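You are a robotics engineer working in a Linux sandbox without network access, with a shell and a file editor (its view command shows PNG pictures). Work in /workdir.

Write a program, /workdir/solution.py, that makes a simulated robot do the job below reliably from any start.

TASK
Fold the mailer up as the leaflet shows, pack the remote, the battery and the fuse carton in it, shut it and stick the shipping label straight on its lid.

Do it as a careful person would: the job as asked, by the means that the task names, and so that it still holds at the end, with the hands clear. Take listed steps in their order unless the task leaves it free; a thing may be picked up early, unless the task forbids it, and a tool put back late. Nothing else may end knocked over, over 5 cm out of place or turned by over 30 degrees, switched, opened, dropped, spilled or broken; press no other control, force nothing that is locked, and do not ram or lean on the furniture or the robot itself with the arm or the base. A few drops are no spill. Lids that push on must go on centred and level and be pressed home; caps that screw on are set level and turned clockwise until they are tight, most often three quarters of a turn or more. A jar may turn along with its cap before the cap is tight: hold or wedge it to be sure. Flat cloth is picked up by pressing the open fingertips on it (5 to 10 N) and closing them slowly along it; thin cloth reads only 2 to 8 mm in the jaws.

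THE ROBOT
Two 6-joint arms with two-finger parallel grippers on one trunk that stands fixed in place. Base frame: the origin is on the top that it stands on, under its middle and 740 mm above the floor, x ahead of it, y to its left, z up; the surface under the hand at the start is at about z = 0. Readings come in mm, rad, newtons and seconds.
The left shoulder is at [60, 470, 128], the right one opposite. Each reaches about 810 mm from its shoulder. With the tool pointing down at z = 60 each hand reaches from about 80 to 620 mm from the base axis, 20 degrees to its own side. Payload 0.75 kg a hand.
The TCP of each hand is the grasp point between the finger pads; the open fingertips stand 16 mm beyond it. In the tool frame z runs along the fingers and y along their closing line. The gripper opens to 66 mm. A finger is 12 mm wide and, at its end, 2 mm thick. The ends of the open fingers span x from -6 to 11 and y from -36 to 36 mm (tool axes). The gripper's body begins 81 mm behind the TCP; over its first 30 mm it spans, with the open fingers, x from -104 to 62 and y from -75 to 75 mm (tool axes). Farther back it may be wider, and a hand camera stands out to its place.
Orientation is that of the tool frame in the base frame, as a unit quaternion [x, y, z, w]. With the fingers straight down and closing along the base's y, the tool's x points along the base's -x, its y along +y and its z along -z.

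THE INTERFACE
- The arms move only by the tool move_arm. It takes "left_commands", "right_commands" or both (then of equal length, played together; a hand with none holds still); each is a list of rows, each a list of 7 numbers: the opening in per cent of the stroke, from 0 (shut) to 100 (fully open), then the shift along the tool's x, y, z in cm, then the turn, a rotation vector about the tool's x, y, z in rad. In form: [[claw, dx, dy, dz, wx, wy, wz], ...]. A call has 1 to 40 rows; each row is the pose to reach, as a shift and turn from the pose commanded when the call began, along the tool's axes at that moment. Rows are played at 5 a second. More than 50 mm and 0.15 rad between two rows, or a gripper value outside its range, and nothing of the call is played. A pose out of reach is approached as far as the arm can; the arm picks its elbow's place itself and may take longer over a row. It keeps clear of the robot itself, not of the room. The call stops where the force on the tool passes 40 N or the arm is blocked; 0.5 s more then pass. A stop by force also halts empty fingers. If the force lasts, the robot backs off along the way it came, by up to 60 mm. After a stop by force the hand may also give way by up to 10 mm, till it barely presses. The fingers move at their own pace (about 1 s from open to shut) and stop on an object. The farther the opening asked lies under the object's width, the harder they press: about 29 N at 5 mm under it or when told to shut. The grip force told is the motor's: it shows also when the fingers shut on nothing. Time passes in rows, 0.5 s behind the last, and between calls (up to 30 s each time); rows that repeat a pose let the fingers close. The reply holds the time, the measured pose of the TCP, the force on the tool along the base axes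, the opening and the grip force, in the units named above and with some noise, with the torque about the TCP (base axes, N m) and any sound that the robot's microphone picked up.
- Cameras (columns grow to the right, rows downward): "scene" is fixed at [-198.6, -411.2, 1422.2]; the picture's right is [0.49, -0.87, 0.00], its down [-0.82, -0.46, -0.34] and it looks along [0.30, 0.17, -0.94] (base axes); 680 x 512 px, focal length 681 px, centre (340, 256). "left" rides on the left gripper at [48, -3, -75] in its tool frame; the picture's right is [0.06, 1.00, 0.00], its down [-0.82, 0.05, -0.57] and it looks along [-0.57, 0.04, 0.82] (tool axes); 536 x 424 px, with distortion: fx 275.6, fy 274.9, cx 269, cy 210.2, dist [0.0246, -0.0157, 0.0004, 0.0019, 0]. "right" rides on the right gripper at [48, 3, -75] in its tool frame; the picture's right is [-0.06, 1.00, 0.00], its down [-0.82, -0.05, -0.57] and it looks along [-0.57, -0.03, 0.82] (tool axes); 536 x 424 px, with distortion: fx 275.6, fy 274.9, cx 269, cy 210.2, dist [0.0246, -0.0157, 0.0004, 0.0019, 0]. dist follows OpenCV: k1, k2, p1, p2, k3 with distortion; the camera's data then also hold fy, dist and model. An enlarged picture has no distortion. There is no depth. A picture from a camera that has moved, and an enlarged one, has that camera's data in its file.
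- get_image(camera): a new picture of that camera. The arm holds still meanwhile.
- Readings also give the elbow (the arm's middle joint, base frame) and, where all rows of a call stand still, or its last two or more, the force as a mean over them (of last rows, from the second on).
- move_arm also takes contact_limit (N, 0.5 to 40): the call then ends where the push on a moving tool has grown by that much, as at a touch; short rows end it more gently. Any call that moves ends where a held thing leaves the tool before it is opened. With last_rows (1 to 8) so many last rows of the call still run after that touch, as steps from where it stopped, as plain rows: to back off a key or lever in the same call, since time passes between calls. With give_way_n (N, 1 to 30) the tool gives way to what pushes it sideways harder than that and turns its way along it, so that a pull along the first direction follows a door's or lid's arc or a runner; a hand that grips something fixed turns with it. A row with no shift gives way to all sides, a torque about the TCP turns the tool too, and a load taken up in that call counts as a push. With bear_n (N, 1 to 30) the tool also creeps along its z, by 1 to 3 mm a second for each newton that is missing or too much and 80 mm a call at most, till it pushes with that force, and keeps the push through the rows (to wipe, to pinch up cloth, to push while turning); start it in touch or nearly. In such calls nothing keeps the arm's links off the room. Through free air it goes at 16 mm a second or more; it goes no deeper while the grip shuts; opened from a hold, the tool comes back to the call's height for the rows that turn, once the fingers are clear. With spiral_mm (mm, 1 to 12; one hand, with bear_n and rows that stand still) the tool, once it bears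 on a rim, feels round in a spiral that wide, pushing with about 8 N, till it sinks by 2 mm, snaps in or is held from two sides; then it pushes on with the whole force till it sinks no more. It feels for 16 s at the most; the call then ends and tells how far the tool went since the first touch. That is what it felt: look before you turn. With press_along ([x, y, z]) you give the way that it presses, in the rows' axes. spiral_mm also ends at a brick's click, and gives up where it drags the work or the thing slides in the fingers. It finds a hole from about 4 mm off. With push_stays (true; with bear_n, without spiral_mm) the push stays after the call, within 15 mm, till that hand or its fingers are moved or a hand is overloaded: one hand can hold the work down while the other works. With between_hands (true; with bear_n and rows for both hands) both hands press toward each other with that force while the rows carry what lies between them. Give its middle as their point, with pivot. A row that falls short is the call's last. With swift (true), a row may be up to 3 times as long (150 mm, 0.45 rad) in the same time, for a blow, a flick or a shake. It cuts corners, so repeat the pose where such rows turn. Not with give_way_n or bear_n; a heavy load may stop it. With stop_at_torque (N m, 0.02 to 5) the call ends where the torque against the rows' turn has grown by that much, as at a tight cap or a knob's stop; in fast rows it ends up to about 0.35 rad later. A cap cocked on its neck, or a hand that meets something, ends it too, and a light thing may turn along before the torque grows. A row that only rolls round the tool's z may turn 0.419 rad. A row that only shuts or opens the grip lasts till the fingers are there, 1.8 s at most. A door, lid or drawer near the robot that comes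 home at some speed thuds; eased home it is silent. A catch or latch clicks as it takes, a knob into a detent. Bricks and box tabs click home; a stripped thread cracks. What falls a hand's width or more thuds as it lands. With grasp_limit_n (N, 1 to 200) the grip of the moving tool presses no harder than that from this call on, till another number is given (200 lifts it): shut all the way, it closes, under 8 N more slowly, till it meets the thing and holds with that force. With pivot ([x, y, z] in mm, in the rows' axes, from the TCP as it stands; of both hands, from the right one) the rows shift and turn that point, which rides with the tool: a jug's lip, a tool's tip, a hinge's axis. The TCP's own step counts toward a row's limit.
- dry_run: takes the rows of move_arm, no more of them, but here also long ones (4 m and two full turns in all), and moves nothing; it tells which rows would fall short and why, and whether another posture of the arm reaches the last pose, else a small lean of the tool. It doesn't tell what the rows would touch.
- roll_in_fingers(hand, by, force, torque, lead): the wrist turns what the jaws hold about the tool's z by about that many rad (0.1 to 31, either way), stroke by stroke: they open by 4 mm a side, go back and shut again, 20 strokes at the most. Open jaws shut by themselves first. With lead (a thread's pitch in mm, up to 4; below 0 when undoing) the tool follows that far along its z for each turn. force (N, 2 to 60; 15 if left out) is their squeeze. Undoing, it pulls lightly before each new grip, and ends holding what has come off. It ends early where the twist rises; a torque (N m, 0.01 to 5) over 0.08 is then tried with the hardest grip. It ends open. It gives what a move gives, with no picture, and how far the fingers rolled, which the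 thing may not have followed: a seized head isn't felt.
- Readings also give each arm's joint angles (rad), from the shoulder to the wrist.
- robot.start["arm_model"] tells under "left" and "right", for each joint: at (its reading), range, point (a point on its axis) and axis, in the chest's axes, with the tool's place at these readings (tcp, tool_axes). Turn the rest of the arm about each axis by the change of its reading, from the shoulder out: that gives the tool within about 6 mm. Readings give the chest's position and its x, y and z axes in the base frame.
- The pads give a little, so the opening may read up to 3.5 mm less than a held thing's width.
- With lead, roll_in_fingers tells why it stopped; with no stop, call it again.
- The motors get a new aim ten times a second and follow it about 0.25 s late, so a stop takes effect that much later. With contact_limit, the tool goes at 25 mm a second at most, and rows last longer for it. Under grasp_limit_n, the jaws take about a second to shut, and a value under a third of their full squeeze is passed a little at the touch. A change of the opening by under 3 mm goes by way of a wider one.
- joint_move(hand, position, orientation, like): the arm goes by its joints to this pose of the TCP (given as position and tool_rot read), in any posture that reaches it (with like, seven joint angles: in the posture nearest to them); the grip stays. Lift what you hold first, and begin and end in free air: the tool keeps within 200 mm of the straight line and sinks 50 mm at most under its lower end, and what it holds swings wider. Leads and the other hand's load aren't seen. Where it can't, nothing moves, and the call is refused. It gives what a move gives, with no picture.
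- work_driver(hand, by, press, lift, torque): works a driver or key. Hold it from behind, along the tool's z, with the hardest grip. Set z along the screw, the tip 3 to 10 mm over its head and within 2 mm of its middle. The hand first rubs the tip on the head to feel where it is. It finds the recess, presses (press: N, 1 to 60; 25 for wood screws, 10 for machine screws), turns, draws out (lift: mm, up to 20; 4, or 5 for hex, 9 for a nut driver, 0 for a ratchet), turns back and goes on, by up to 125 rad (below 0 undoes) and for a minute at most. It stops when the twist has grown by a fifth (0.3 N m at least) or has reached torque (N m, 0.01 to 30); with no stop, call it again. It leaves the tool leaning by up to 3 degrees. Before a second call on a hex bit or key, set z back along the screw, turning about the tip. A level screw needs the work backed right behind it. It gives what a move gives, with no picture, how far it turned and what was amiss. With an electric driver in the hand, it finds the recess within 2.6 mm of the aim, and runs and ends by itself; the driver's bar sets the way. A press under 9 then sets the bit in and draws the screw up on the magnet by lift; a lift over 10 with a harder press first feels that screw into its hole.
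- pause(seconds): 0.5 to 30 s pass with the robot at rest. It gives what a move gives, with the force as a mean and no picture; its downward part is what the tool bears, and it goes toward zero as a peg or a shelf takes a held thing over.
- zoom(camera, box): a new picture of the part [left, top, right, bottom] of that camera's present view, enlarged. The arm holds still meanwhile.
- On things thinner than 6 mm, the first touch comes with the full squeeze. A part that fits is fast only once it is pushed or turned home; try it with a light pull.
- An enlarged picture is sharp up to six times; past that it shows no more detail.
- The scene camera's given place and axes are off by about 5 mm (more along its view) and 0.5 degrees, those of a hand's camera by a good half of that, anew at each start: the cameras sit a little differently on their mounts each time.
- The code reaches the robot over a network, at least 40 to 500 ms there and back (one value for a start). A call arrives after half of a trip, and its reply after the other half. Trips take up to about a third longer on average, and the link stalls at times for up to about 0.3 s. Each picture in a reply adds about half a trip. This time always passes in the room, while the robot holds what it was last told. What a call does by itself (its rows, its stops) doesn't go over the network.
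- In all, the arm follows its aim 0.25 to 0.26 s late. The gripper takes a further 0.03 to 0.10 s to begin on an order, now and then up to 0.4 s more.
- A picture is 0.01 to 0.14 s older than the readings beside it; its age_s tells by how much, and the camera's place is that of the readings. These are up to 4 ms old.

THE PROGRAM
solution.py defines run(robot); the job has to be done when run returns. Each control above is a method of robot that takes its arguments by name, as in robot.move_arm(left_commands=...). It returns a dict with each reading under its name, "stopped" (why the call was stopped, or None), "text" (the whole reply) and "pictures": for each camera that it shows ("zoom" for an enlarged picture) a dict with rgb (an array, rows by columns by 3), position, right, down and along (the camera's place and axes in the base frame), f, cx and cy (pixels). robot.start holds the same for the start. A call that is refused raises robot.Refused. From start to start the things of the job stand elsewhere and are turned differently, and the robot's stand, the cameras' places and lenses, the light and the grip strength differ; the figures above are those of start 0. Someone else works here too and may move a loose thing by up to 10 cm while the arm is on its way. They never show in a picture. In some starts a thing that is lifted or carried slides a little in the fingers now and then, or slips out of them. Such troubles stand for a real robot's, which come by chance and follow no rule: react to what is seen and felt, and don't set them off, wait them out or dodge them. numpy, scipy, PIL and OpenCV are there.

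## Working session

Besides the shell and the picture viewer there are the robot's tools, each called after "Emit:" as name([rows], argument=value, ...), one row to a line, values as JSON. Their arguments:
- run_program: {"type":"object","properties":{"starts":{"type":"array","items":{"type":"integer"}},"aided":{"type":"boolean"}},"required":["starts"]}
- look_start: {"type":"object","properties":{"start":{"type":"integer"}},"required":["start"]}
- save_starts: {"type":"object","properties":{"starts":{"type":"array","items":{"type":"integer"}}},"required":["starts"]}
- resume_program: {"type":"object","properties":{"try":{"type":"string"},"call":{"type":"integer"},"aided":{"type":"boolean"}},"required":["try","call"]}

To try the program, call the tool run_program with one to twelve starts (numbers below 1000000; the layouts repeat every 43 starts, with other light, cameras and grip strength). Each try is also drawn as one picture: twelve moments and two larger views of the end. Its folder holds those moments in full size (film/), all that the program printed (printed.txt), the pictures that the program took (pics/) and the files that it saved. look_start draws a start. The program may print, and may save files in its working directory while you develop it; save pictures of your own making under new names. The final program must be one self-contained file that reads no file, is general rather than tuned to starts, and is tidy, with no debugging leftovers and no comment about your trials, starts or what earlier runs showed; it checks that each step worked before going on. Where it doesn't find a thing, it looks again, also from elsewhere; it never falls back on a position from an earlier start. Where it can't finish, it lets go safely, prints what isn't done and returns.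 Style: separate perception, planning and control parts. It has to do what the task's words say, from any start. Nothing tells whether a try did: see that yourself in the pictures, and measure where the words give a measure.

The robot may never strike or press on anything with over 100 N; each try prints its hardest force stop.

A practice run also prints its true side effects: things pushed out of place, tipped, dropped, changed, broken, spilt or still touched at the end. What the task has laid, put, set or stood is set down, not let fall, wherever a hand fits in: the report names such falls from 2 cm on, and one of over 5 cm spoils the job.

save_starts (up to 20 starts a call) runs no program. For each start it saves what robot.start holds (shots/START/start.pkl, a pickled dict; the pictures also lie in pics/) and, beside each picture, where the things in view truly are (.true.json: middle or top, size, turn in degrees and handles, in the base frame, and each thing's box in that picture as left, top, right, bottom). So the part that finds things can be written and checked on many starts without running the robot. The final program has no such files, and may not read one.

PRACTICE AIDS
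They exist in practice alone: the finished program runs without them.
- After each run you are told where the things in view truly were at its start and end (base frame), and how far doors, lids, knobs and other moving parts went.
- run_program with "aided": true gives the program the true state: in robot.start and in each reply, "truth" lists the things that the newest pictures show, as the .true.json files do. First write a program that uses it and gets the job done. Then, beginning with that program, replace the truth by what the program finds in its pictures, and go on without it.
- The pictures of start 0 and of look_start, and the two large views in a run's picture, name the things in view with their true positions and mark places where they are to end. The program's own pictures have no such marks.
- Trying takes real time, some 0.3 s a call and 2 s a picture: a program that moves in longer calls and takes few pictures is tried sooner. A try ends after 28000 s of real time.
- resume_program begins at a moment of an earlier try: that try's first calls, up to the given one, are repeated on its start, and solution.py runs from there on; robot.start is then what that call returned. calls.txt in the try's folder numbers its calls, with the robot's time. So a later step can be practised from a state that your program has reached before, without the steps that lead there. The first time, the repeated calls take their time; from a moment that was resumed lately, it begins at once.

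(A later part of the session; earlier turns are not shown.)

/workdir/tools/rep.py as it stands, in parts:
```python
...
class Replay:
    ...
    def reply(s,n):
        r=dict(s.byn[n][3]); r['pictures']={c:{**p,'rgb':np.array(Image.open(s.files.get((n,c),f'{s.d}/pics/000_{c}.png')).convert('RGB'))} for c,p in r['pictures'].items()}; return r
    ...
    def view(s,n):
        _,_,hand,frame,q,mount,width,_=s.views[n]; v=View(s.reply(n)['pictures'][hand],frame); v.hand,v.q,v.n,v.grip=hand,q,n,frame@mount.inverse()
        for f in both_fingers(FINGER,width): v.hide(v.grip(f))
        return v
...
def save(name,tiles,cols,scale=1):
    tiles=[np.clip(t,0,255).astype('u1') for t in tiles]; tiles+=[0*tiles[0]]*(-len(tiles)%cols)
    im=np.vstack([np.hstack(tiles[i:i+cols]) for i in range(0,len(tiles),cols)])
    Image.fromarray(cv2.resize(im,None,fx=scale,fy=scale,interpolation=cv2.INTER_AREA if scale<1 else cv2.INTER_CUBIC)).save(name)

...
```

```bash
cd /workdir && wc -l src/* && cat src/50_job.py
```

```text
   253 src/10_geometry.py
   334 src/20_perception.py
   212 src/25_mailer.py
   325 src/30_planning.py
   349 src/33_steps.py
   258 src/36_handling.py
   256 src/40_control.py
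   425 src/50_job.py
  2412 total
# ======================================================================
# The job: look, do the next step, look whether it worked
# ======================================================================
class Job:
    TRIES = 4

    def __init__(self, robot):
        self.rig, self.tries, self.rounds = Rig(robot), Counter(), []
        self.mailer = self.label = self.fixed = self.load = self.pinch = None
        self.items, self.packed, self.views = {}, {}, []

    def count(self, *what, most=TRIES):
        self.tries[what] += 1
        if self.tries[what] > most:
            raise CannotGoOn('this kept failing: ' + ' '.join(what).replace('_', ' '))

    def persist(self, stage):
        """Does a stage. After a blocked move the hands get clear, and the stage goes on from what is seen then."""
        while True:
            with suppress(Blocked):
                return stage()
            self.count('move the hands', most=6)
            with suppress(Blocked):
                self.get_clear()
                if self.fixed:
                    self.observe(self.mailer)

    def get_clear(self):
        with suppress(Blocked):
            if self.load:
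                self.set_down(*self.load)
        self.rig.let_go()

    @property
    def room(self):
        return furnish(self.fixed, self.items, self.label)

    def go_home(self):
        station = self.station
        homes = {hand: [HOME.on_side_of(hand).placed(station)] for hand in HANDS}
        for hand in HANDS:
            if arms_meet(hand, [self.rig[hand].aim], *homes[OTHER[hand]]):
                self.rig.swing(hand, *homes[hand])
        self.rig.move(homes, FAST, 0.73, by_joints=True)

    @property
    def from_home(self):
        station = self.station
        return max(np.linalg.norm(self.rig[hand].aim.frame.p - HOME.on_side_of(hand).placed(station).frame.p) for hand in HANDS)

    @property
    def station(self):
        """The frame nearest to the mailer's in which both hands have room to stand by."""
        here = pose_of(self.mailer.frame)
        poses = np.r_[[here], STATIONS] if abs(wrap(here[2] - BEST_STATION[2])) < 0.7 else STATIONS
        slack = self.fixed.slack({hand: [HOME.on_side_of(hand)] for hand in HANDS}, poses)
        return on_table(*poses[np.argmin(np.linalg.norm((poses - here)[:, :2], axis=1) + np.abs(poses[:, 2] - BEST_STATION[2])
                                         + 50 * np.maximum(-5 - slack, 0))])

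    # ---- Looking
    def look_from(self, ways, frame):
        views = []
        for w in ways:
            self.rig.move({hand: [w.on_side_of(hand).placed(frame)] for hand in HANDS}, FAST, learn=0.4 * (w is not HOME))
            views += [self.rig.look(hand) for hand in HANDS]
        return views

    def calibrate(self, views):
        """Learns the arms' errors from views of the flat mailer, and with them its exact place."""
        rig = self.rig
        self.rounds.append([])
        for _ in range(2):
            found = [(view, locate_camera(view, self.mailer.frame)) for view in views]
            self.rounds[-1] = [(view.hand, view.q, *place) for view, place in found if place]
            models, shift = fit_arms(self.rounds, {hand: rig[hand].mount for hand in HANDS})
            self.mailer = Mailer(shift @ self.mailer.frame)
            for hand, arm in rig.arms.items():
                arm.model, arm.aim = models[hand], Way(models[hand].frame(arm.wanted), arm.aim.opening)
            for view in views:
                view.frame = rig[view.hand].camera(view.q)
            if len(self.rounds[-1]) > 0.8 * len(views):
                break

    def survey(self):
        """Finds the mailer, the items, the label and the free table."""
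        rig, middle = self.rig, on_table(*BEST_STATION)
        views, overviews = [], []
        for w in SURVEY:
            views += self.look_from([w], middle)
            if w in (SURVEY[0], SURVEY[-1]):
                overviews.append(rig.overview())
        for hand, arm in rig.arms.items():
            arm.mount = fit_mount([view for view in views if view.hand == hand], arm.mount, STROKE)
        for view in views:
            rig.hide_fingers(view)
        blank = next(filter(None, map(find_blank, overviews + [rig.scene] + views)), None)
        if blank is None:
            raise CannotGoOn('the mailer is not to be seen')
        self.mailer = Mailer(blank)
        self.calibrate(views)
        located = next(filter(None, (locate_camera(view, self.mailer.frame, 0.15) for view in overviews)), None)
        for view in overviews + [rig.scene] if located else ():
            view.frame = located[0]
        views += overviews
        self.items = {name: self.search(name, views) for name in ITEMS}
        self.label = self.search('label', views + [rig.scene])
        self.fixed = rig.room = fixtures(clear_table(views + [rig.scene]), self.mailer, self.items, self.label)

    def search(self, name, views, near=None, not_at=()):
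        """A thing's rough frame; more views from elsewhere are added till it shows."""
        for w in [None, *WIDE_SURVEY]:
            if w:
                self.go_home()
                views += self.look_from([w], on_table(*BEST_STATION)) + [self.rig.overview()]
                self.go_home()
            frame = search_thing(views, name, near, not_at)
            if frame:
                return frame
        raise CannotGoOn(f'the {name} is not to be seen')

    def close_view(self, hand, point, height, camera, opening=STROKE):
        viewpoint = best_viewpoint(with_mailer(self.room, self.mailer), hand, point, height, camera).but(opening=opening)
        if np.linalg.norm(viewpoint.frame.p - self.rig[hand].frame.p) > 200:
            self.rig.swing(hand, near_shoulder(hand, viewpoint, 220))
        self.rig.swing(hand, viewpoint)
        return self.rig.look(hand)

    def withdraw(self, hand):
        aim = self.rig[hand].aim
        self.rig.move({hand: [aim.but(max(110 - aim.frame.p[2], 0)), near_shoulder(hand, aim, 220)]}, FAST)
        self.go_home()

    def observe(self, expected):
        """Sees from both hands where the mailer stands and how far its creases are folded."""
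        before, self.mailer = self.mailer, expected
        for _ in range(3):
            if self.from_home > 30:
                self.go_home()
            self.views = [self.rig.look(hand) for hand in HANDS]
            self.mailer, doubt = fit_mailer(self.views, expected.changed(self.mailer.frame), before)
            if doubt < SURE and self.from_home < 45:
                return
            if doubt > SURE and before.angles['front'] < WALL_STILL_UP:
                self.mailer = before = before.changed(find_blank(self.rig.overview()))
        if doubt > 4 * SURE:
            raise CannotGoOn('the mailer is not to be made out')

    # ---- Items
    def find_item(self, name):
        """Looks at an item from closer and closer, till it is where it was last seen. Gives the best grip on it."""
        height, close, missed, hand = FAR_LOOK, CLOSE_LOOK, [], None
        while True:
            self.count('look at the', name, most=24)
            last = self.items[name]
            hand, frame, *_ = best_item_grip(with_mailer(self.room, self.mailer), name, last, hand)
            seen = find_thing(self.close_view(hand, last.p, height, frame.yaw / DEG + 90), name, last.p)
            if seen:
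                self.items[name] = seen = seen if np.cos(seen.yaw - frame.yaw) > 0 else seen @ HALF_TURN
                grip = best_item_grip(with_mailer(self.room, self.mailer), name, seen, hand)
                if grip[0] != hand:
                    self.withdraw(hand)
                elif height == close and np.linalg.norm(seen.p - last.p) < 15 and grip[1] is seen:
                    return grip
            elif height < FAR_LOOK:
                close += 20
            else:
                self.withdraw(hand)
                missed_before = [place for place in missed if np.linalg.norm(place - last.p) < 20]
                missed.append(last.p)
                self.items[name] = self.search(name, [self.rig.overview()], missed[0], missed_before)
            height = close if seen else FAR_LOOK

    def pick_up(self, name):
        """Grips an item and lifts it a little. Gives the hand, the item's frame on the table and the hand's lean."""
        rig, squeeze, failed = self.rig, ITEMS[name][0] - 5, 0
        while True:
            self.count('pick up the', name, most=9)
            hand, frame, lean, slack = self.find_item(name)
            grip = item_grip(name, lean).placed(frame)
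            if not rig.has_room(hand, [grip.but(35), grip]):
                slack = -np.inf
            if slack < 4 * failed and self.nudge(hand, name, slack - 12 * failed):
                continue
            rig.perform([({hand: [grip.but(35)]}, dict(speed=FAST, learn=0.4, by_joints=True)), ({hand: [grip]}, dict(speed=60, within=8)),
                         ({hand: [grip.but(0, squeeze)]}, {}), ({hand: [grip.but(32, squeeze)]}, dict(speed=100))])
            if self.holds(hand, name):
                self.load = hand, name, lean, frame
                return hand, frame, lean
            failed += 1
            if rig[hand].aim.opening == squeeze and rig[hand].width > squeeze + 1:
                rig.perform([({hand: [grip.but(2, squeeze)] + [grip.but(2)] * 3 + [grip.but(60)]}, dict(speed=100))])

    def nudge(self, looking, name, slack):
        """Pushes an item out of a tight spot, unless that is tighter still than gripping it there."""
        options = nudges(with_mailer(self.room, self.mailer), name, self.items[name])[3 * self.tries['nudge the', name]:]
        if options[0][0] < 4 * slack:
            return False
        self.count('nudge the', name, most=6)
        self.withdraw(looking)
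        _, hand, ways, pushed = next((option for option in options[:40] if self.rig.has_room(*option[1:3])), options[0])
        self.rig.perform([({hand: [near_shoulder(hand, ways[0], 220), ways[0]]}, dict(speed=FAST, by_joints=True)), ({hand: ways[1:]}, dict(speed=70))])
        self.withdraw(hand)
        self.items[name] = pushed
        return True

    def holds(self, hand, name):
        return -4.2 < self.rig[hand].width - ITEMS[name][0] < 3

    def set_down(self, hand, name, lean, place):
        grip = item_grip(name, lean).but(opening=ITEMS[name][0] - 5).placed(place)
        self.rig.move({hand: [grip.but(30)]})
        with suppress(Blocked):
            self.rig.move({hand: [grip.but(0.5)]}, speed=60)
        self.items[name], self.load = place, None
        self.rig.move({hand: [self.rig[hand].aim.but(opening=grip.opening + 20)]})
        self.withdraw(hand)

    def clear_items(self, wanted):
        """Sets aside the items that lie where these points have to go."""
        for name in self.items:
            if self.room.only(name).gaps(wanted).min() < 14:
                hand, frame, lean = self.pick_up(name)
                place = parking_place(with_mailer(self.room, self.mailer), name, hand, frame, lean, wanted[wanted[:, 2] < 35])
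                self.set_down(hand, name, lean, place)

    def put_in(self, name):
        """Carries an item into the box. Gives its place there if the hand kept hold of it all the way."""
        rig, place = self.rig, packing_place(name, self.packed)
        hand, origin, lean = self.pick_up(name)
        way_in, down, way_out = ([w.placed(self.mailer.frame) for w in ways] for ways in packing_ways(name, hand, lean, place))
        lifted = near_shoulder(hand, rig[hand].aim, 110)
        rig.move({hand: [lifted]})
        rig.swing(hand, way_in[0])
        if not self.holds(hand, name):
            self.load = None
            return None
        try:
            rig.move({hand: way_in[1:]}, learn=0.3)
            rig.move({hand: down[:1]}, speed=90, learn=0.3, within=8)
            rig.move({hand: down[1:]}, speed=40)
        except Blocked:
            rig.move({hand: way_in[::-1]})
            rig.swing(hand, lifted)
            return self.set_down(hand, name, lean, origin)
        held, self.load = self.holds(hand, name), None
        rig.move({hand: way_out[:1]})
        rig.move({hand: way_out[1:]})
        return place if held else None

    def pack(self):
        fixed = self.room.without(*ITEMS)
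        if not self.packed:
            self.slide_to(best_station(fixed, last_steps(fixed, self.mailer, self.items, self.label)), 25)
        while self.items:
            name = next(iter(self.items))
            self.count('pack the', name)
            place = self.put_in(name)
            self.observe(self.mailer)
            place = find_in_box(self.views, self.mailer, name) or place
            if place:
                self.packed[name] = place
                del self.items[name]
        self.mailer.done.add('packed')

    # ---- Folding
    def slide_to(self, goal, within=12):
        """Moves the mailer to a pose, after the items that are in its way or in that of the coming steps."""
        while np.linalg.norm(wrap((pose_of(self.mailer.frame) - goal) / (1000, 1000, 1)) * (1000, 1000, 150)) > within:
            self.count('slide the mailer', most=20)
            mailer, flat = self.mailer, self.mailer.angles['front'] < WALL_STILL_UP
            path = slide_path(self.room, mailer, goal)
            fixed = self.room.without(*ITEMS)
            end, moves = cage(fixed, path) if flat else tow(fixed, mailer, path)
            if end < 1:
                return
            later = [carried(swept(choices[0]), goal[None])[0] for choices, _ in coming_steps(mailer, 9 * flat)]
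            self.clear_items(np.concatenate([*carried(mailer.points(), path), *(swept(ways) for ways, _ in moves), *later]))
            self.rig.perform(moves)
            self.observe(mailer.changed(on_table(*path[end])))

    def set_up(self):
        """Brings the flat mailer to where both arms can work on it, and calibrates them there."""
        self.go_home()
        self.slide_to(best_station(self.room.without(*ITEMS), coming_steps(self.mailer)))
        pose = pose_of(self.station)[None]
        ways = [w for w in CLOSE_SURVEY if w is HOME or self.room.slack({hand: [w.on_side_of(hand)] for hand in HANDS}, pose)[0] > 0]
        self.calibrate(self.look_from(ways, self.station))

    def best_plan(self, pose):
        fixed = self.room.without(*ITEMS)
        return max(((fixed.slack(plan.ways(), pose[None])[0], plan) for plan in next_plans(self.mailer)), key=lambda pair: pair[0])

    def do_step(self, step):
        slack, plan = self.best_plan(pose_of(self.mailer.frame))
        if slack < 0 and step is not press_lid and self.mailer.angles['lid'] < 30:
            goal = best_station(self.room.without(*ITEMS), coming_steps(self.mailer))
            if self.best_plan(goal)[0] > slack + 5:
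                self.slide_to(goal)
                slack, plan = self.best_plan(pose_of(self.mailer.frame))
        self.count(step.__name__, plan.hand)
        was_up = self.mailer.angles['outer', SIDE[plan.hand]] > SIDE_UP
        self.clear_items(self.mailer.frame(swept(plan.ways())))
        self.rig.clicks = 0
        made = self.rig.perform(plan.moves, self.mailer.frame)
        unheard = step is roll_side and self.rig.clicks < 2
        self.observe(self.mailer.changed(None, plan.result, plan.done if made and not unheard else ()))
        if unheard and self.mailer.angles['outer', SIDE[plan.hand]] > SIDE_UP and was_up:
            self.mailer = self.mailer.changed(None, plan.result, plan.done)

    def fold(self):
        while step := next_step(self.mailer)[0]:
            self.do_step(step)

    # ---- The label
    def find_label(self):
        """Looks at the label closely. Gives the hand that did."""
        while True:
            self.count('look at the label', most=8)
            hand = min(HANDS, key=lambda hand: np.linalg.norm(self.label.p - SHOULDER[hand]))
            view = self.close_view(hand, self.label.p, 100 + 10 * self.tries['look at the label',], -90 * SIDE[hand])
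            seen = find_thing(view, 'label', self.label.p)
            if seen:
                self.label = seen
                return hand
            self.withdraw(hand)
            self.label = self.search('label', [self.rig.overview()], self.label.p)

    def peel(self):
        """Pinches the label's free end and draws it off the feeder."""
        rig, refused = self.rig, []
        while True:
            looking = self.find_label()
            for _, hand, grip, turns in label_options(self.room, self.label, self.mailer):
                near, pinch, off = ([w.placed(self.label) for w in ways] for ways in peel_label(*grip))
                if (hand, grip) not in refused and rig.has_room(hand, near + pinch + off):
                    break
            else:
                raise CannotGoOn('no hand can get at the label')
            if hand != looking:
                self.withdraw(looking)
            try:
                rig.swing(hand, near[0].but(20), near[0], learn=0.5)
                rig.move({hand: [near[1].but(30)]}, learn=0.5)
                rig.move({hand: near[1:]}, learn=0.4, within=7)
                break
            except Blocked:
                refused.append((hand, grip))
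                rig.let_go()
                self.withdraw(hand)
        self.pinch = hand, grip, turns
        rig.move({hand: pinch}, speed=35)
        if rig[hand].width > 4:  # the free end has buckled and stands crosswise between the fingers
            for opening in (rig[hand].width + 10, 0):
                rig.move({hand: [pinch[-1].but(2, opening)]})
        rig.move({hand: off}, speed=40)
        rig.move({hand: [off[-1].but(50)]})

    def label_slip(self, hand, grip):
        """Shows the hand to the other's camera. Gives how the label has slipped in the fingers, or None if it isn't seen."""
        rig, box = self.rig, self.mailer.frame
        shown, expected = show_label(hand, *grip[1:])
        rig.swing(hand, shown.but(20).placed(box), shown.placed(box))
        rig.swing(OTHER[hand], HOME.on_side_of(OTHER[hand]).placed(self.station))
        expected, pinch, view = rig[hand].frame @ shown.frame.inverse() @ expected, label_pinch(grip[1]), rig.look(OTHER[hand])
        turned = (expected @ pinch @ on_table(0, 0, by * DEG) @ pinch.inverse() for by in sorted(range(-75, 76, 15), key=abs))
        seen = next(filter(None, (SLABS['label'].fit(view, frame, (12, 6, 3)) for frame in turned)), None)
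        return seen and seen.inverse() @ expected

    def label_on_feeder(self, hand):
        """Whether the label was left behind. The fingers stay shut meanwhile, in case they hold it after all."""
        view = self.close_view(hand, self.label.p, 160, -90 * SIDE[hand], opening=0)
        self.rig.swing(hand, near_shoulder(hand, self.rig[hand].aim, 220))
        found = SLABS['label'].fit(view, self.label, (14, 7, 4))
        return found and abs(wrap(found.yaw - self.label.yaw)) < 6 * DEG

    def label_on_lid(self):
        """The label's frame on the lid, as seen from where it should be, or None."""
        target = self.mailer.frame @ label_place(self.mailer.angles)
        found = next(filter(None, (SLABS['label'].fit(view, target, (14, 7, 3)) for view in self.views)), None)
        return found and target.inverse() @ found

    def stick(self):
        """Lays the label on the lid; again and lower, if it clings to the finger."""
        laid = 0
        while not self.label_on_lid():
            if not self.pinch:
                self.peel()
            hand, grip, turns = self.pinch
            slip = self.label_slip(hand, grip)
            if not slip and laid:
                break
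            if not slip and self.label_on_feeder(hand):
                self.pinch = None
                self.go_home()
                continue
            self.count('lay the label')
            box = self.mailer.frame.shifted(-1.5 * laid * UP)
            plan = max((label_plan(self.mailer, hand, grip, some, slip or Frame()) for some in (turns, 1 - turns)),
                       key=lambda plan: min(laying_slack(self.room, plan, pose_of(box)[None]), -5))
            self.rig.swing(hand, plan.ways()[hand][0].but(30).placed(box))
            laid += self.rig.perform(plan.moves, box)
            self.observe(self.mailer)
        self.go_home()
        self.mailer.done.add('label laid')

    def inspect(self):
        label = self.label_on_lid()
        if not label or abs(label.yaw) > 5 * DEG:
            raise CannotGoOn('the label is not seen to lie straight on the lid')


def run(robot):
    job = Job(robot)
    stages = [(job.survey, 'finding the things'), (job.set_up, 'placing the mailer'), (job.fold, 'folding the mailer'),
              (job.pack, 'packing the items'), (job.fold, 'shutting the lid'), (job.stick, 'sticking the label on'),
              (job.fold, 'pressing the label down'), (job.inspect, 'checking the parcel')]
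    for i, (stage, _) in enumerate(stages):
        try:
            job.persist(stage)
        except (CannotGoOn, robot.Refused) as reason:
            print(f'Stopped: {reason}. Not done: {", ".join(name for _, name in stages[i:])}.')
            job.get_clear()
            return
```

```bash
cd /workdir && cat runs/052_start303/out.txt | head -40; ls runs/052_start303 runs/052_start303/pics | head -60; cat tools/rep.py; cat tools/fitm.py
```

```text
calib 10 / 10 (283,-9,160.8) gauge (2,5,0.0)
survey rem err(-0,3,3.0) bat err(-1,0,-2.0) fus err(2,1,-8.0) lab err(1,-2,-0.0)
@19 set_up
  slide to [300.  60. -83.]
  #22 saw remote err(1,-1,0.4)
  #24 saw remote err(1,-1,0.4)
  park remote (68,276,-42.6)
  #36 saw battery err(-1,-0,-0.2)
  #38 saw battery err(0,-1,-0.4)
  park battery (249,398,91.7)
  #56 108s (356,-41,45.3) d(-3,-2,0.5) B7 L-10 T3 oR-3 rR71 iR134 wR-4 rL-3 beL6 ERR(1,1,-0.1) B7 L-10 rR70 iR134
  #64 142s (301,56,-81.9) d(4,0,1.1) F95 B106 L103 T53 oR62 rR-3 iR178 feR-4 wR-25 oL-1 beL1 feL11 wL-23 ERR(-0,0,-0.1) F95 B106 oR62 iR178 feL11 doubt0.70
  #68 175s (303,56,-81.2) d(-1,2,0.7) F3 B101 L124 T-3 oR59 iR112 beR5 feR112 wR123 beL1 wL24 ERR(-0,2,0.6) B101 oR59 rR70 iR112 beR5 feR112 doubt0.53
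  #71 175s (302,56,-81.5) d(-0,2,0.3) F4 B100 L99 T24 oR60 rR66 iR115 beR1 feR109 wR-21 beL-3 feL-2 wL-15 ERR(0,2,0.3) B100 oR60 rR66 iR115 feR108 doubt0.56
  GET CLEAR None
END 238s real 523s  | rem[-251 -199    8] -140 t0 bat[-346   -5    8] 174 t0 fus[-308   96    8] -30 t0 shi[ 534 -149   75] 27 t0
runs/052_start303:
calls.txt
ck
film
film.png
log.pkl
moves.txt
out.txt
pics
printed.txt
solution.py

runs/052_start303/pics:
000_left.json
000_left.png
000_right.json
000_right.png
000_scene.json
000_scene.png
004_left.json
004_left.png
005_right.json
005_right.png
006_zoom.json
006_zoom.png
009_left.json
009_left.png
010_right.json
010_right.png
012_left.json
012_left.png
013_right.json
013_right.png
015_left.json
015_left.png
016_right.json
016_right.png
019_left.json
019_left.png
020_right.json
020_right.png
021_zoom.json
021_zoom.png
026_left.json
026_left.png
028_left.json
028_left.png
043_left.json
043_left.png
046_left.json
046_left.png
069_left.json
069_left.png
070_right.json
070_right.png
080_left.json
080_left.png
081_right.json
081_right.png
082_zoom.json
"""offline replay helpers"""
import sys,os,pickle,glob,json,time,types,numpy as np
from PIL import Image
sol=types.ModuleType('sol'); sys.modules['sol']=sol
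exec(compile(''.join(open(f).read() for f in sorted(glob.glob('/workdir/src/*.py'))),'/workdir/solution.py','exec'),sol.__dict__)
globals().update({k:v for k,v in sol.__dict__.items() if not k.startswith('__')})
np.set_printoptions(precision=1,suppress=True,linewidth=200)
def short(n): return n[0].upper() if isinstance(n, str) else ''.join(w[0] for w in n[0].split()) + ('R' if n[1] > 0 else 'L')
def fmt(A, lim=2.5): return ' '.join(f'{short(n)}{a:.0f}' for n, a in A.items() if abs(a) > lim)
def fpose(F): return f'({F.p[0]:.0f},{F.p[1]:.0f},{F.yaw / DEG:.1f})' if F else 'NONE'
class Replay:
    class Refused(Exception): pass
    def __init__(s,d):
        s.d=d if '/' in d else '/workdir/runs/'+d; s.log,s.data,s.G=pickle.load(open(s.d+'/log.pkl','rb')); s.i=0; s.byn={e[0]:e for e in s.log}
        s.files={}
        for c in('left','right','zoom'):
            ns=[e[0] for e in s.log[1:] if c in e[3]['pictures']]; fs=sorted(glob.glob(f'{s.d}/pics/*_{c}.png'),key=lambda f:int(os.path.basename(f).split('_')[0]))
            s.files.update({(n,c):f for n,f in zip(ns[::-1],fs[::-1])})
        s.views={e[1]:e for e in s.data if e[0]=='view'}
    @property
    def start(s): return s.reply(0)
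    def reply(s,n):
        r=dict(s.byn[n][3]); r['pictures']={c:{**p,'rgb':np.array(Image.open(s.files.get((n,c),f'{s.d}/pics/000_{c}.png')).convert('RGB'))} for c,p in r['pictures'].items()}; return r
    def next(s,name):
        s.i+=1; assert s.log[s.i][1]==name,(s.i,name,s.log[s.i][1]); return s.reply(s.log[s.i][0])
    def move_arm(s,**k): return s.next('move_arm')
    def get_image(s,**k): return s.next('get_image')
    def zoom(s,**k): return s.next('zoom')
    def truth(s,n): return {t['name']:t for e in s.log if e[0]<=n for t in e[3].get('truth') or []}
    def view(s,n):
        _,_,hand,frame,q,mount,width,_=s.views[n]; v=View(s.reply(n)['pictures'][hand],frame); v.hand,v.q,v.n,v.grip=hand,q,n,frame@mount.inverse()
        for f in both_fingers(FINGER,width): v.hide(v.grip(f))
        return v
    def err(s,name,F,n):
        t=s.truth(n)['shipping label' if name=='label' else name]
        if F is None: return None
        D=(s.G@on_table(*t['centre'][:2],t['yaw']*DEG)).inverse()@F
        return on_table(*D.p[:2],D.yaw if name=='label' else wrap(2*D.yaw)/2)
def save(name,tiles,cols,scale=1):
    tiles=[np.clip(t,0,255).astype('u1') for t in tiles]; tiles+=[0*tiles[0]]*(-len(tiles)%cols)
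    im=np.vstack([np.hstack(tiles[i:i+cols]) for i in range(0,len(tiles),cols)])
    Image.fromarray(cv2.resize(im,None,fx=scale,fy=scale,interpolation=cv2.INTER_AREA if scale<1 else cv2.INTER_CUBIC)).save(name)

_d=open('/workdir/exp/dev2.py').read(); exec(_d[_d.index('TRUE_NAMES = '):_d.index('def short')]+_d[_d.index('def true_angles'):_d.index('class Spy')])
def true_mailer(R,n):
    T={t['name']:t for k in (n-1,n) for t in R.byn[k][3].get('truth') or []}; A=true_angles(T); F=true_pose(T,A); return (R.G@F if F and R.G else None),A
def ck(run,n=None):
    ns=sorted(int(os.path.basename(f)[:-4]) for f in glob.glob(f'/workdir/runs/{run}/ck/[0-9]*.pkl'))
    return pickle.load(open(f'/workdir/runs/{run}/ck/{n or ns[-1]}.pkl','rb'))[0]
"""fitm.py run [first last] [-p]: chain the mailer fit over a run's observations; -p draws /tmp/a.png"""
from rep import *
args=[a for a in sys.argv[1:] if a[0]!='-']; R=Replay(args[0]); lo,hi=map(int,args[1:3]) if len(args)>1 else (0,9999)
tiles=[]; prev=None
def draw(v,m):
    s=state_of(m); fr=SHEET.frames(s); flat,some=SHEET.edges(v,s,fr); at=v.project(SHEET.placed(fr,flat,SHEET.panel[some]))
    im=cv2.resize(np.clip(v.rgb*1.3,0,255).astype('u1'),None,fx=2,fy=2,interpolation=cv2.INTER_CUBIC)
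    for (x,y),h in zip(at,SHEET.hinge[some]): cv2.circle(im,(int((2*x+.5)*16),int((2*y+.5)*16)),20,(0,255,255) if h else (255,0,255),-1,shift=4)
    return im[:800,230:850]
for e in R.data:
    if e[0]=='mailer' and lo<=e[1][0]<=hi:
        _,ns,exp,bef,true,got,fresh=e; views=[R.view(n) for n in ns]
        for h in HANDS:
            if ('latched',h) in exp.done: exp=exp.changed(None,{**as_seen_by(h,LATCHED),'front':86,'back':85})
        t=time.process_time()
        m,doubt=fit_mailer(views,exp,bef); t=time.process_time()-t
        o=f'{ns[0]} {fpose(m.frame)} d{fpose(exp.frame.inverse()@m.frame)} {fmt(m.angles)}'
        F,A=true_mailer(R,ns[-1]); bad=True
        if F:
            D=F.inverse()@m.frame; bad=fmt({n:m.angles[n]-a for n,a in A.items() if n[0] not in('rim','inner') or abs(m.angles[n]-a)>25},3.5); o+=f' | ERR {D.p[0]:.1f} {D.p[1]:.1f} {D.yaw/DEG:.1f} '+bad
            bad=bad or np.linalg.norm(D.p)>1.8 or abs(D.yaw)>.012
        if bad or doubt>.02 or '-q' not in sys.argv: print(o,f'[{t:.1f}s {doubt:.3f}]',flush=True)
        if '-p' in sys.argv: tiles+=[draw(v,m) for v in views]
if tiles: save('/tmp/a.png',tiles,2 if len(tiles)<3 else 4,1 if len(tiles)<3 else .75)
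```

```bash
cd /workdir && cat src/25_mailer.py
```

```text
# ---- The mailer as it folds: its die line, hinged at the creases, is matched to the pictures
CREASES = list(PANELS)[1:]
FOLD_RANGE = {'front': (-4, 110), 'back': (-4, 110), 'lid': (-30, 110)}
SLIDES = np.eye(3, 3 + len(CREASES)) * vec(1, 1, 0.4)[:, None]
SURE = 0.04


class Sheet:
    """The die line's corners and edges, for a state: the pose (x, y, degrees) followed by the creases' angles."""
    MIDDLE = 350

    def __init__(self):
        outlines = [np.array([(u, v, CARD / 2) for u, v in panel[3]]) for panel in PANELS.values()]
        rims = [along_edges(outline, 7, 4) for outline in outlines]
        self.corners, self.splits = np.concatenate(outlines), np.cumsum([len(outline) for outline in outlines])[:-1]
        self.points, self.directions = (np.concatenate(part) for part in zip(*rims))
        self.corner_panel = np.repeat(np.arange(len(PANELS)), [len(outline) for outline in outlines])
        self.panel = np.repeat(np.arange(len(PANELS)), [len(points) for points, _ in rims])
        self.outward = np.cross(self.directions, UP)
        self.chart = np.full((2 * self.MIDDLE + 1,) * 2, -1, 'i2')
        for i, outline in enumerate(outlines):
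            cv2.fillPoly(self.chart, [(outline[:, :2] + self.MIDDLE).round().astype('i4')], i)
        self.parents = np.array([-2] + [list(PANELS).index(PANELS[name][0]) for name in CREASES])
        beside = self.panel_at(self.points + 1.4 * self.outward)
        self.hinge = np.where(self.parents[self.panel] == beside, self.panel, beside * (beside > 0) * (self.parents[beside] == self.panel))

    def panel_at(self, flat):
        cells = np.clip(flat[..., :2] + self.MIDDLE + 0.5, 0, 2 * self.MIDDLE).astype(int)
        return self.chart[cells[..., 1], cells[..., 0]]

    def frames(self, state):
        frames = [on_table(state[0], state[1], state[2] * DEG)]
        for name, parent, angle in zip(CREASES, self.parents[1:], state[3:]):
            frames.append(frames[parent] @ crease(name, angle))
        return np.array([f.R for f in frames]), np.array([f.p for f in frames])

    @staticmethod
    def placed(frames, flat, panel):
        return np.einsum('nij,nj->ni', frames[0][panel], flat) + frames[1][panel]

    def edges(self, view, state, frames):
        """The edge points that a view should show, as they lie flat, and their numbers."""
        R, p = frames
        eyes = np.einsum('ki,kij->kj', view.frame.p - p, R)
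        to_eye = eyes[self.panel] - self.points
        flat = self.points - np.outer(np.sign(to_eye[:, 2] * (to_eye * self.outward).sum(1)), UP * CARD / 2)
        some = np.flatnonzero((self.hinge == 0) | (np.abs(state[2 + self.hinge]) > 25))
        points = self.placed(frames, flat[some], self.panel[some])
        rays = (points - view.frame.p) @ R
        share = (CARD / 2 - eyes[:, 2:]) / (rays[..., 2] + 1e-9)
        crossed = self.panel_at(eyes[:, None] + rays * share[..., None]) == np.arange(len(R))[:, None]
        some = some[~(crossed & (share > 0) & (share < 0.98)).any(0)]
        return flat[some], some


SHEET = Sheet()


class Evidence:
    """What one view says for or against a state of the mailer."""
    WAYS = 8

    def __init__(self, view):
        self.view = view
        self.votes = (np.where(view.card, 1, -1) * view.free).astype('f4')
        table = cv2.findNonZero(cv2.erode(view.table.astype('u1'), np.ones((15, 15))))
        self.over_table = table is not None and cv2.fillConvexPoly(0 * view.free, cv2.convexHull(table), 1) > 0
        layers = np.log(view.rgb[..., 0] + 15), 2.5 * view.hue
        gx, gy = (np.array([cv2.Sobel(layer, -1, *order, scale=1 / 8) for layer in layers]) for order in ((1, 0), (0, 1)))
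        self.edginess = []
        for angle in np.arange(self.WAYS) * np.pi / self.WAYS:
            across, along = (np.abs(gy * np.cos(a) - gx * np.sin(a)) for a in (angle, angle + np.pi / 2))
            strength = np.clip((across - along).max(0) / 0.03 - 0.3, 0, 1).astype('f4')
            self.edginess.append(np.pad((cv2.GaussianBlur(cv2.dilate(strength, np.ones((3, 3))), (0, 0), 1) - 0.45) * view.free, 1))
        self.edginess = np.array(self.edginess)

    def covered(self, frames):
        covered = np.zeros(self.votes.shape, 'u1')
        at = np.clip(self.view.project(SHEET.placed(frames, SHEET.corners, SHEET.corner_panel)), -3000, 3000)
        for polygon in np.split((at * 16).astype('i4'), SHEET.splits):
            cv2.fillPoly(covered, [polygon], 1, shift=4)
        return covered

    def overlap(self, frames):
        covered = self.covered(frames)
        return cv2.mean(self.votes, covered)[0] * cv2.countNonZero(covered)

    def mismatch(self, frames):
        covered = self.covered(frames)
        wrong = np.where(covered, self.view.table & (self.votes < 0), self.over_table & (self.votes > 0))
        return (cv2.erode(wrong.astype('u1'), np.ones((3, 3))).sum() + 50) / ((covered * self.votes > 0).sum() + 50)

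    def edge_match(self, state, frames):
        flat, some = SHEET.edges(self.view, state, frames)
        at, ahead = (self.view.project(SHEET.placed(frames, flat + step * SHEET.directions[some], SHEET.panel[some])) for step in (0, 7))
        run = (ahead - at) @ (1, 1j)
        ways = np.round(np.angle(run) / np.pi * self.WAYS).astype(int) % self.WAYS
        x, y = np.clip(at + 1.5, 0, vec(*self.edginess.shape[:0:-1]) - 1).astype(int).T
        _, cell, crowd = np.unique((x // 6 * 200 + y // 6) * self.WAYS + ways, return_inverse=True, return_counts=True)
        return (self.edginess[ways, y, x] * np.minimum(np.abs(run), 7 / crowd[cell])).sum()

    def snapped(self, state, frames, reach):
        """Edge points as they lie flat, their panels, where an edge shows near each, its normal and its weight."""
        flat, some = SHEET.edges(self.view, state, frames)
        panel, turned = SHEET.panel[some], (frames[0], 0 * frames[1])
        at, normal = edge_normals(self.view, SHEET.placed(frames, flat, panel),
                                  *(SHEET.placed(turned, v[some], panel) for v in (SHEET.directions, SHEET.outward)))
        offsets = np.arange(-reach - 1.5, reach + 1.6, 0.5)
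        levels = np.array([self.view.sample(layer, at[:, None] + offsets[None, :, None] * normal[:, None])
                           for layer in (self.view.rgb[..., 0], 2 * self.view.redness)])
        steps = np.nan_to_num(np.abs(levels[..., 4:] - levels[..., :-4]).sum(0) / (levels[0].mean(1)[:, None] + 15))
        strength, offset = peaks(steps * (1 - 0.3 * (offsets[2:-2] / reach) ** 2), offsets[2:-2])
        found = (strength > 0.08) & (np.abs(offset) < reach)
        weight = np.minimum(strength / 0.3, 1) * np.where(SHEET.hinge[some], 0.5, 1)
        return [part[found] for part in (flat, panel, at + offset[:, None] * normal, normal, weight)]


def state_of(mailer):
    return vec(*mailer.frame.p[:2], mailer.frame.yaw / DEG, *(mailer.angles[name] for name in CREASES))


class MailerFit:
    """Finds the state that the views show, leaning to what was expected or to what was before."""

    def __init__(self, views, expected, before):
        self.evidence, self.expected, self.before = [Evidence(view) for view in views], state_of(expected), state_of(before)
        fast = [name for hand in HANDS if ('latched', hand) in expected.done for name in as_seen_by(hand, LATCHED)]
        self.loose = [name for name in CREASES if name not in fast]
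        self.free = np.array([True] * 3 + [name in self.loose for name in CREASES])
        self.before = np.where(self.free, self.before, self.expected)

    def score(self, state, edges=True):
        frames = SHEET.frames(state)
        surprise = np.minimum(np.abs(state - self.expected), np.abs(state - self.before) + 10)[3:]
        return sum(e.overlap(frames) / 8 + (edges and e.edge_match(state, frames)) for e in self.evidence) - 8 * np.log1p(surprise / 8).sum()

    def climb(self, state, moves, sizes, edges=True):
        best = self.score(state, edges)
        for size in sizes:
            for move in (size * s * move for move in moves for s in (1, -1)):
                while (score := self.score(state + move, edges)) > best:
                    best, state = score, state + move
        return state

    def scan(self, state, names, grid):
        tried = np.tile(state, (len(grid) + 1, 1))
        tried[1:, [3 + CREASES.index(name) for name in names]] = np.reshape(grid, (len(grid), -1))
        moves = [self.move({name: 1}) for name in names]
        found = self.climb(max(tried[1:], key=self.score), moves, (4, 2))
        return max(found, self.climb(state, moves, [2]), key=self.score)

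    @staticmethod
    def move(angles):
        return vec(0, 0, 0, *(angles.get(name, 0) for name in CREASES))

    def refine(self, state, reaches):
        moves = np.eye(len(state))[self.free]
        for reach in reaches:
            pairs = [(e.view, *e.snapped(state, SHEET.frames(state), reach)) for e in self.evidence]

            def misfit(change):
                frames = SHEET.frames(state + change @ moves)
                return np.concatenate([((view.project(SHEET.placed(frames, flat, panel)) - seen) * normal).sum(1) * weight
                                       for view, flat, panel, seen, normal, weight in pairs] + [change * 0.25])

            state = state + least_squares(misfit, np.zeros(len(moves)), x_scale=100, loss='cauchy', f_scale=reach / 4, max_nfev=4).x @ moves
        return state

    def sweep(self, state):
        """Tries each crease through its whole range."""
        for name in self.loose:
            if name == 'lid' and state[3 + CREASES.index(name)] > 20:
                state = self.scan(state, ('lid', 'tuck'), list(product(range(0, 101, 10), range(0, 121, 20))))
            if name[0] == 'outer':
                grid = [(outer, 0.4 * curl, 0.6 * curl) for outer, curl in product(range(0, 91, 10), range(0, 181, 30))]
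                state = self.scan(state, [(part, name[1]) for part in ('outer', 'rim', 'inner')], grid)
            elif name[0] != 'rim':
                state = self.scan(state, [name], np.arange(*FOLD_RANGE.get(name, (-32, 130)), 8))
        return state

    def doubt(self, state):
        """The share of the mailer's picture that the state gets wrong."""
        return max(e.mismatch(SHEET.frames(state)) for e in self.evidence)

    def sway(self, state):
        """The move of the floor that leaves the tops of the standing walls where they are."""
        return rot_z(state[2] * DEG)[:2, 1] @ SLIDES[:2] + self.move({'front': -0.8, 'back': 0.8, 'lid': -0.8})

    def settle(self, state):
        for _ in range(5):
            start = self.climb(state, SLIDES, (16, 8, 8, 4, 4, 2), False)
            state = self.refine(self.climb(self.sweep(start), [self.sway(start), *SLIDES], (16, 8, 4, 2, 1)), (6, 4, 3))
            if np.abs(state - start)[:3].max() < 4 and np.abs(state - start).max() < 10:
                break
        return state

    def solve(self):
        found = []
        for start in [self.expected] + [self.before + shift @ SLIDES[:2] for shift in ((0, 0), (0, 45), (0, -45))]:
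            found.append(self.settle(start))
            if self.doubt(found[-1]) < SURE:
                break
        return max(found, key=self.score)


def fit_mailer(views, expected, before):
    """The mailer as the views show it, and the share of its picture that this leaves unexplained."""
    fit = MailerFit(views, expected, before)
    x, y, yaw, *angles = state = fit.solve()
    return expected.changed(on_table(x, y, yaw * DEG), zip(CREASES, angles)), fit.doubt(state)
```

```bash
cd /workdir && tools/py.sh <<'E'
from rep import *
R=Replay('052_start303')
print(sorted(R.views))
tiles=[]
for n in (55,56,63,64,70,71):
    if n in R.views:
        v=R.view(n); raw=R.reply(n)['pictures'][v.hand]['rgb']
        m=np.zeros(raw.shape,'u1'); m[v.card]=(255,128,0); m[v.table]=(0,0,255); m[v.card&v.table]=(255,255,255)
        tiles+= [raw,m]
save('/tmp/a.png',tiles,4,0.75)
E
sed -n 1,110p src/20_perception.py
```

```text
[4, 5, 8, 9, 11, 12, 14, 15, 17, 18, 22, 24, 36, 38, 55, 56, 63, 64, 67, 68, 70, 71]
# ======================================================================
# Perception: pictures, outlines and the true places of cameras and hands
# ======================================================================
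TABLE_COLOUR = vec(79, 100, 77)
MAP_CORNER, MAP_SHAPE, MAP_STEP = vec(-200, -760), (380, 260), 4


class View:
    """A picture, balanced on the table's colour, with its lens and the frame (right, down, along) it was taken from."""

    def __init__(self, picture, frame=None):
        self.focal = vec(picture['f'], picture.get('fy', picture['f']))
        self.centre = vec(picture['cx'], picture['cy']) - 0.5
        self.dist = picture.get('dist')
        U, _, V = np.linalg.svd(np.c_[picture['right'], picture['down'], picture['along']])
        self.frame = frame or Frame(picture['position'], U @ V)
        self.rgb = cv2.GaussianBlur(picture['rgb'].astype('f4'), (0, 0), 0.7)
        red, green, blue = np.moveaxis(self.rgb, -1, 0)
        greenish = (green > 1.08 * red + 1) & (green > blue) & (green > 30)
        if greenish.mean() > 0.02:
            self.rgb *= TABLE_COLOUR / np.median(self.rgb[greenish][::7], 0)
        self.brightness, self.redness = (red + green + blue) / 3, red - green
        self.greenness = (green - np.maximum(red, blue)) / (green + 25)
        self.hue, self.warmth = self.redness / (red + green + 10), (green - blue) / (green + blue + 10)
        self.table = self.greenness > 0.08
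        self.card = (self.hue > 0.05) & (self.warmth > 0.06) & (self.warmth < 0.36)
        self.free = np.ones(self.table.shape, 'u1')

    def project(self, points, frame=None):
        X = (frame or self.frame).local(points)
        depth = np.maximum(X[..., 2], 1)
        x, y = X[..., 0] / depth, X[..., 1] / depth
        if self.dist is not None:
            k1, k2, p1, p2, _ = self.dist
            r = np.minimum(x * x + y * y, 2)
            gain, near = 1 + k1 * r + k2 * r * r, r < 2
            x, y = (x * gain + near * (2 * p1 * x * y + p2 * (r + 2 * x * x)),
                    y * gain + near * (p1 * (r + 2 * y * y) + 2 * p2 * x * y))
        return np.stack([x, y], -1) * self.focal + self.centre

    def hide(self, body, margin=6):
        """Marks what a convex body covers as not to be seen."""
        hull = cv2.convexHull(self.project(body).astype('i4'))
        cv2.fillConvexPoly(self.free, hull, 0)
        cv2.polylines(self.free, [hull], True, 0, 2 * margin)

    def sample(self, image, at):
        """The image's values at rows of places; NaN where these are hidden or out of view."""
        at = np.clip(at, -9, 9999).astype('f4')
        return cv2.remap(np.where(self.free, image, np.nan).astype('f4'), at[..., 0], at[..., 1], cv2.INTER_LINEAR, borderValue=np.nan)

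    def from_above(self, mask, grid):
        """Where a grid of places shows in the mask; places seen at a grazing angle don't count."""
        return (self.sample(mask, self.project(grid)) > 0.5) & (self.steepness(grid) > 0.29)

    def steepness(self, points):
        ray = self.frame.p - points
        return ray[..., 2] / np.linalg.norm(ray, axis=-1)

    def colour_of(self, name):
        if name == 'remote':
            return (self.warmth > 0.38) & (self.hue > 0) & (self.brightness > 45)
        if name == 'fuse carton':
            return (self.warmth < -0.1) & (self.hue < -0.12)
        if name == 'label':
            return (self.brightness > 135) & (np.abs(self.hue) < 0.06) & (np.abs(self.warmth) < 0.09)
        grey = (np.abs(self.hue) < np.where(self.brightness < 62, 0.1, 0.06)) & (np.abs(self.warmth) < 0.14) & ~self.table
        return grey & (self.brightness < 62) if name == 'feeder' else grey


def map_cells(points):
    return (np.asarray(points)[..., :2] - MAP_CORNER) / MAP_STEP


def map_grid(z):
    row, column = np.indices(MAP_SHAPE)
    return np.stack([column * MAP_STEP + MAP_CORNER[0], row * MAP_STEP + MAP_CORNER[1], np.full(MAP_SHAPE, z)], -1)


def map_area(points, margin=0):
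    """The map's cells within a margin of a polygon."""
    area, outline = np.zeros(MAP_SHAPE, 'u1'), [map_cells(points).round().astype('i4')]
    cv2.fillPoly(area, outline, 1)
    return cv2.polylines(area, outline, True, 1, 1 + 2 * margin // MAP_STEP) > 0


def map_discs(centres, radius):
    area = np.zeros(MAP_SHAPE, 'u1')
    for centre in np.unique(map_cells(centres).round().astype(int), axis=0).tolist():
        cv2.circle(area, centre, radius // MAP_STEP, 1, -1)
    return area > 0


def clear_table(views):
    grid = map_grid(0)
    return np.any([view.from_above(view.table, grid) for view in views], 0)


def search(score, grid, outline, yaws, handicap=0):
    """The frame in which an outline best has high scores within it and low ones around, and how well, up to 1."""
    step = grid[0, 1, 0] - grid[0, 0, 0]
    half, best = int(np.linalg.norm(outline, axis=1).max() / step) + 4, (-np.inf,)
    for yaw in yaws * DEG:
        shape = np.zeros((2 * half + 1, 2 * half + 1), 'f4')
        cv2.fillPoly(shape, [np.round((outline[:, :2] @ rot_z(yaw)[:2, :2].T / step + half) * 16).astype('i4')], 1, shift=4)
        pattern = 2 * shape - cv2.dilate(shape, cv2.getStructuringElement(cv2.MORPH_ELLIPSE, (7, 7)))
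        match = cv2.filter2D(score.astype('f4'), -1, pattern / np.abs(pattern).sum(), borderType=cv2.BORDER_CONSTANT) - handicap
        x, y, z = grid[np.unravel_index(match.argmax(), match.shape)]
        best = max(best, (match.max(), x, y, yaw, z))
    return on_table(*best[1:]), best[0]
```

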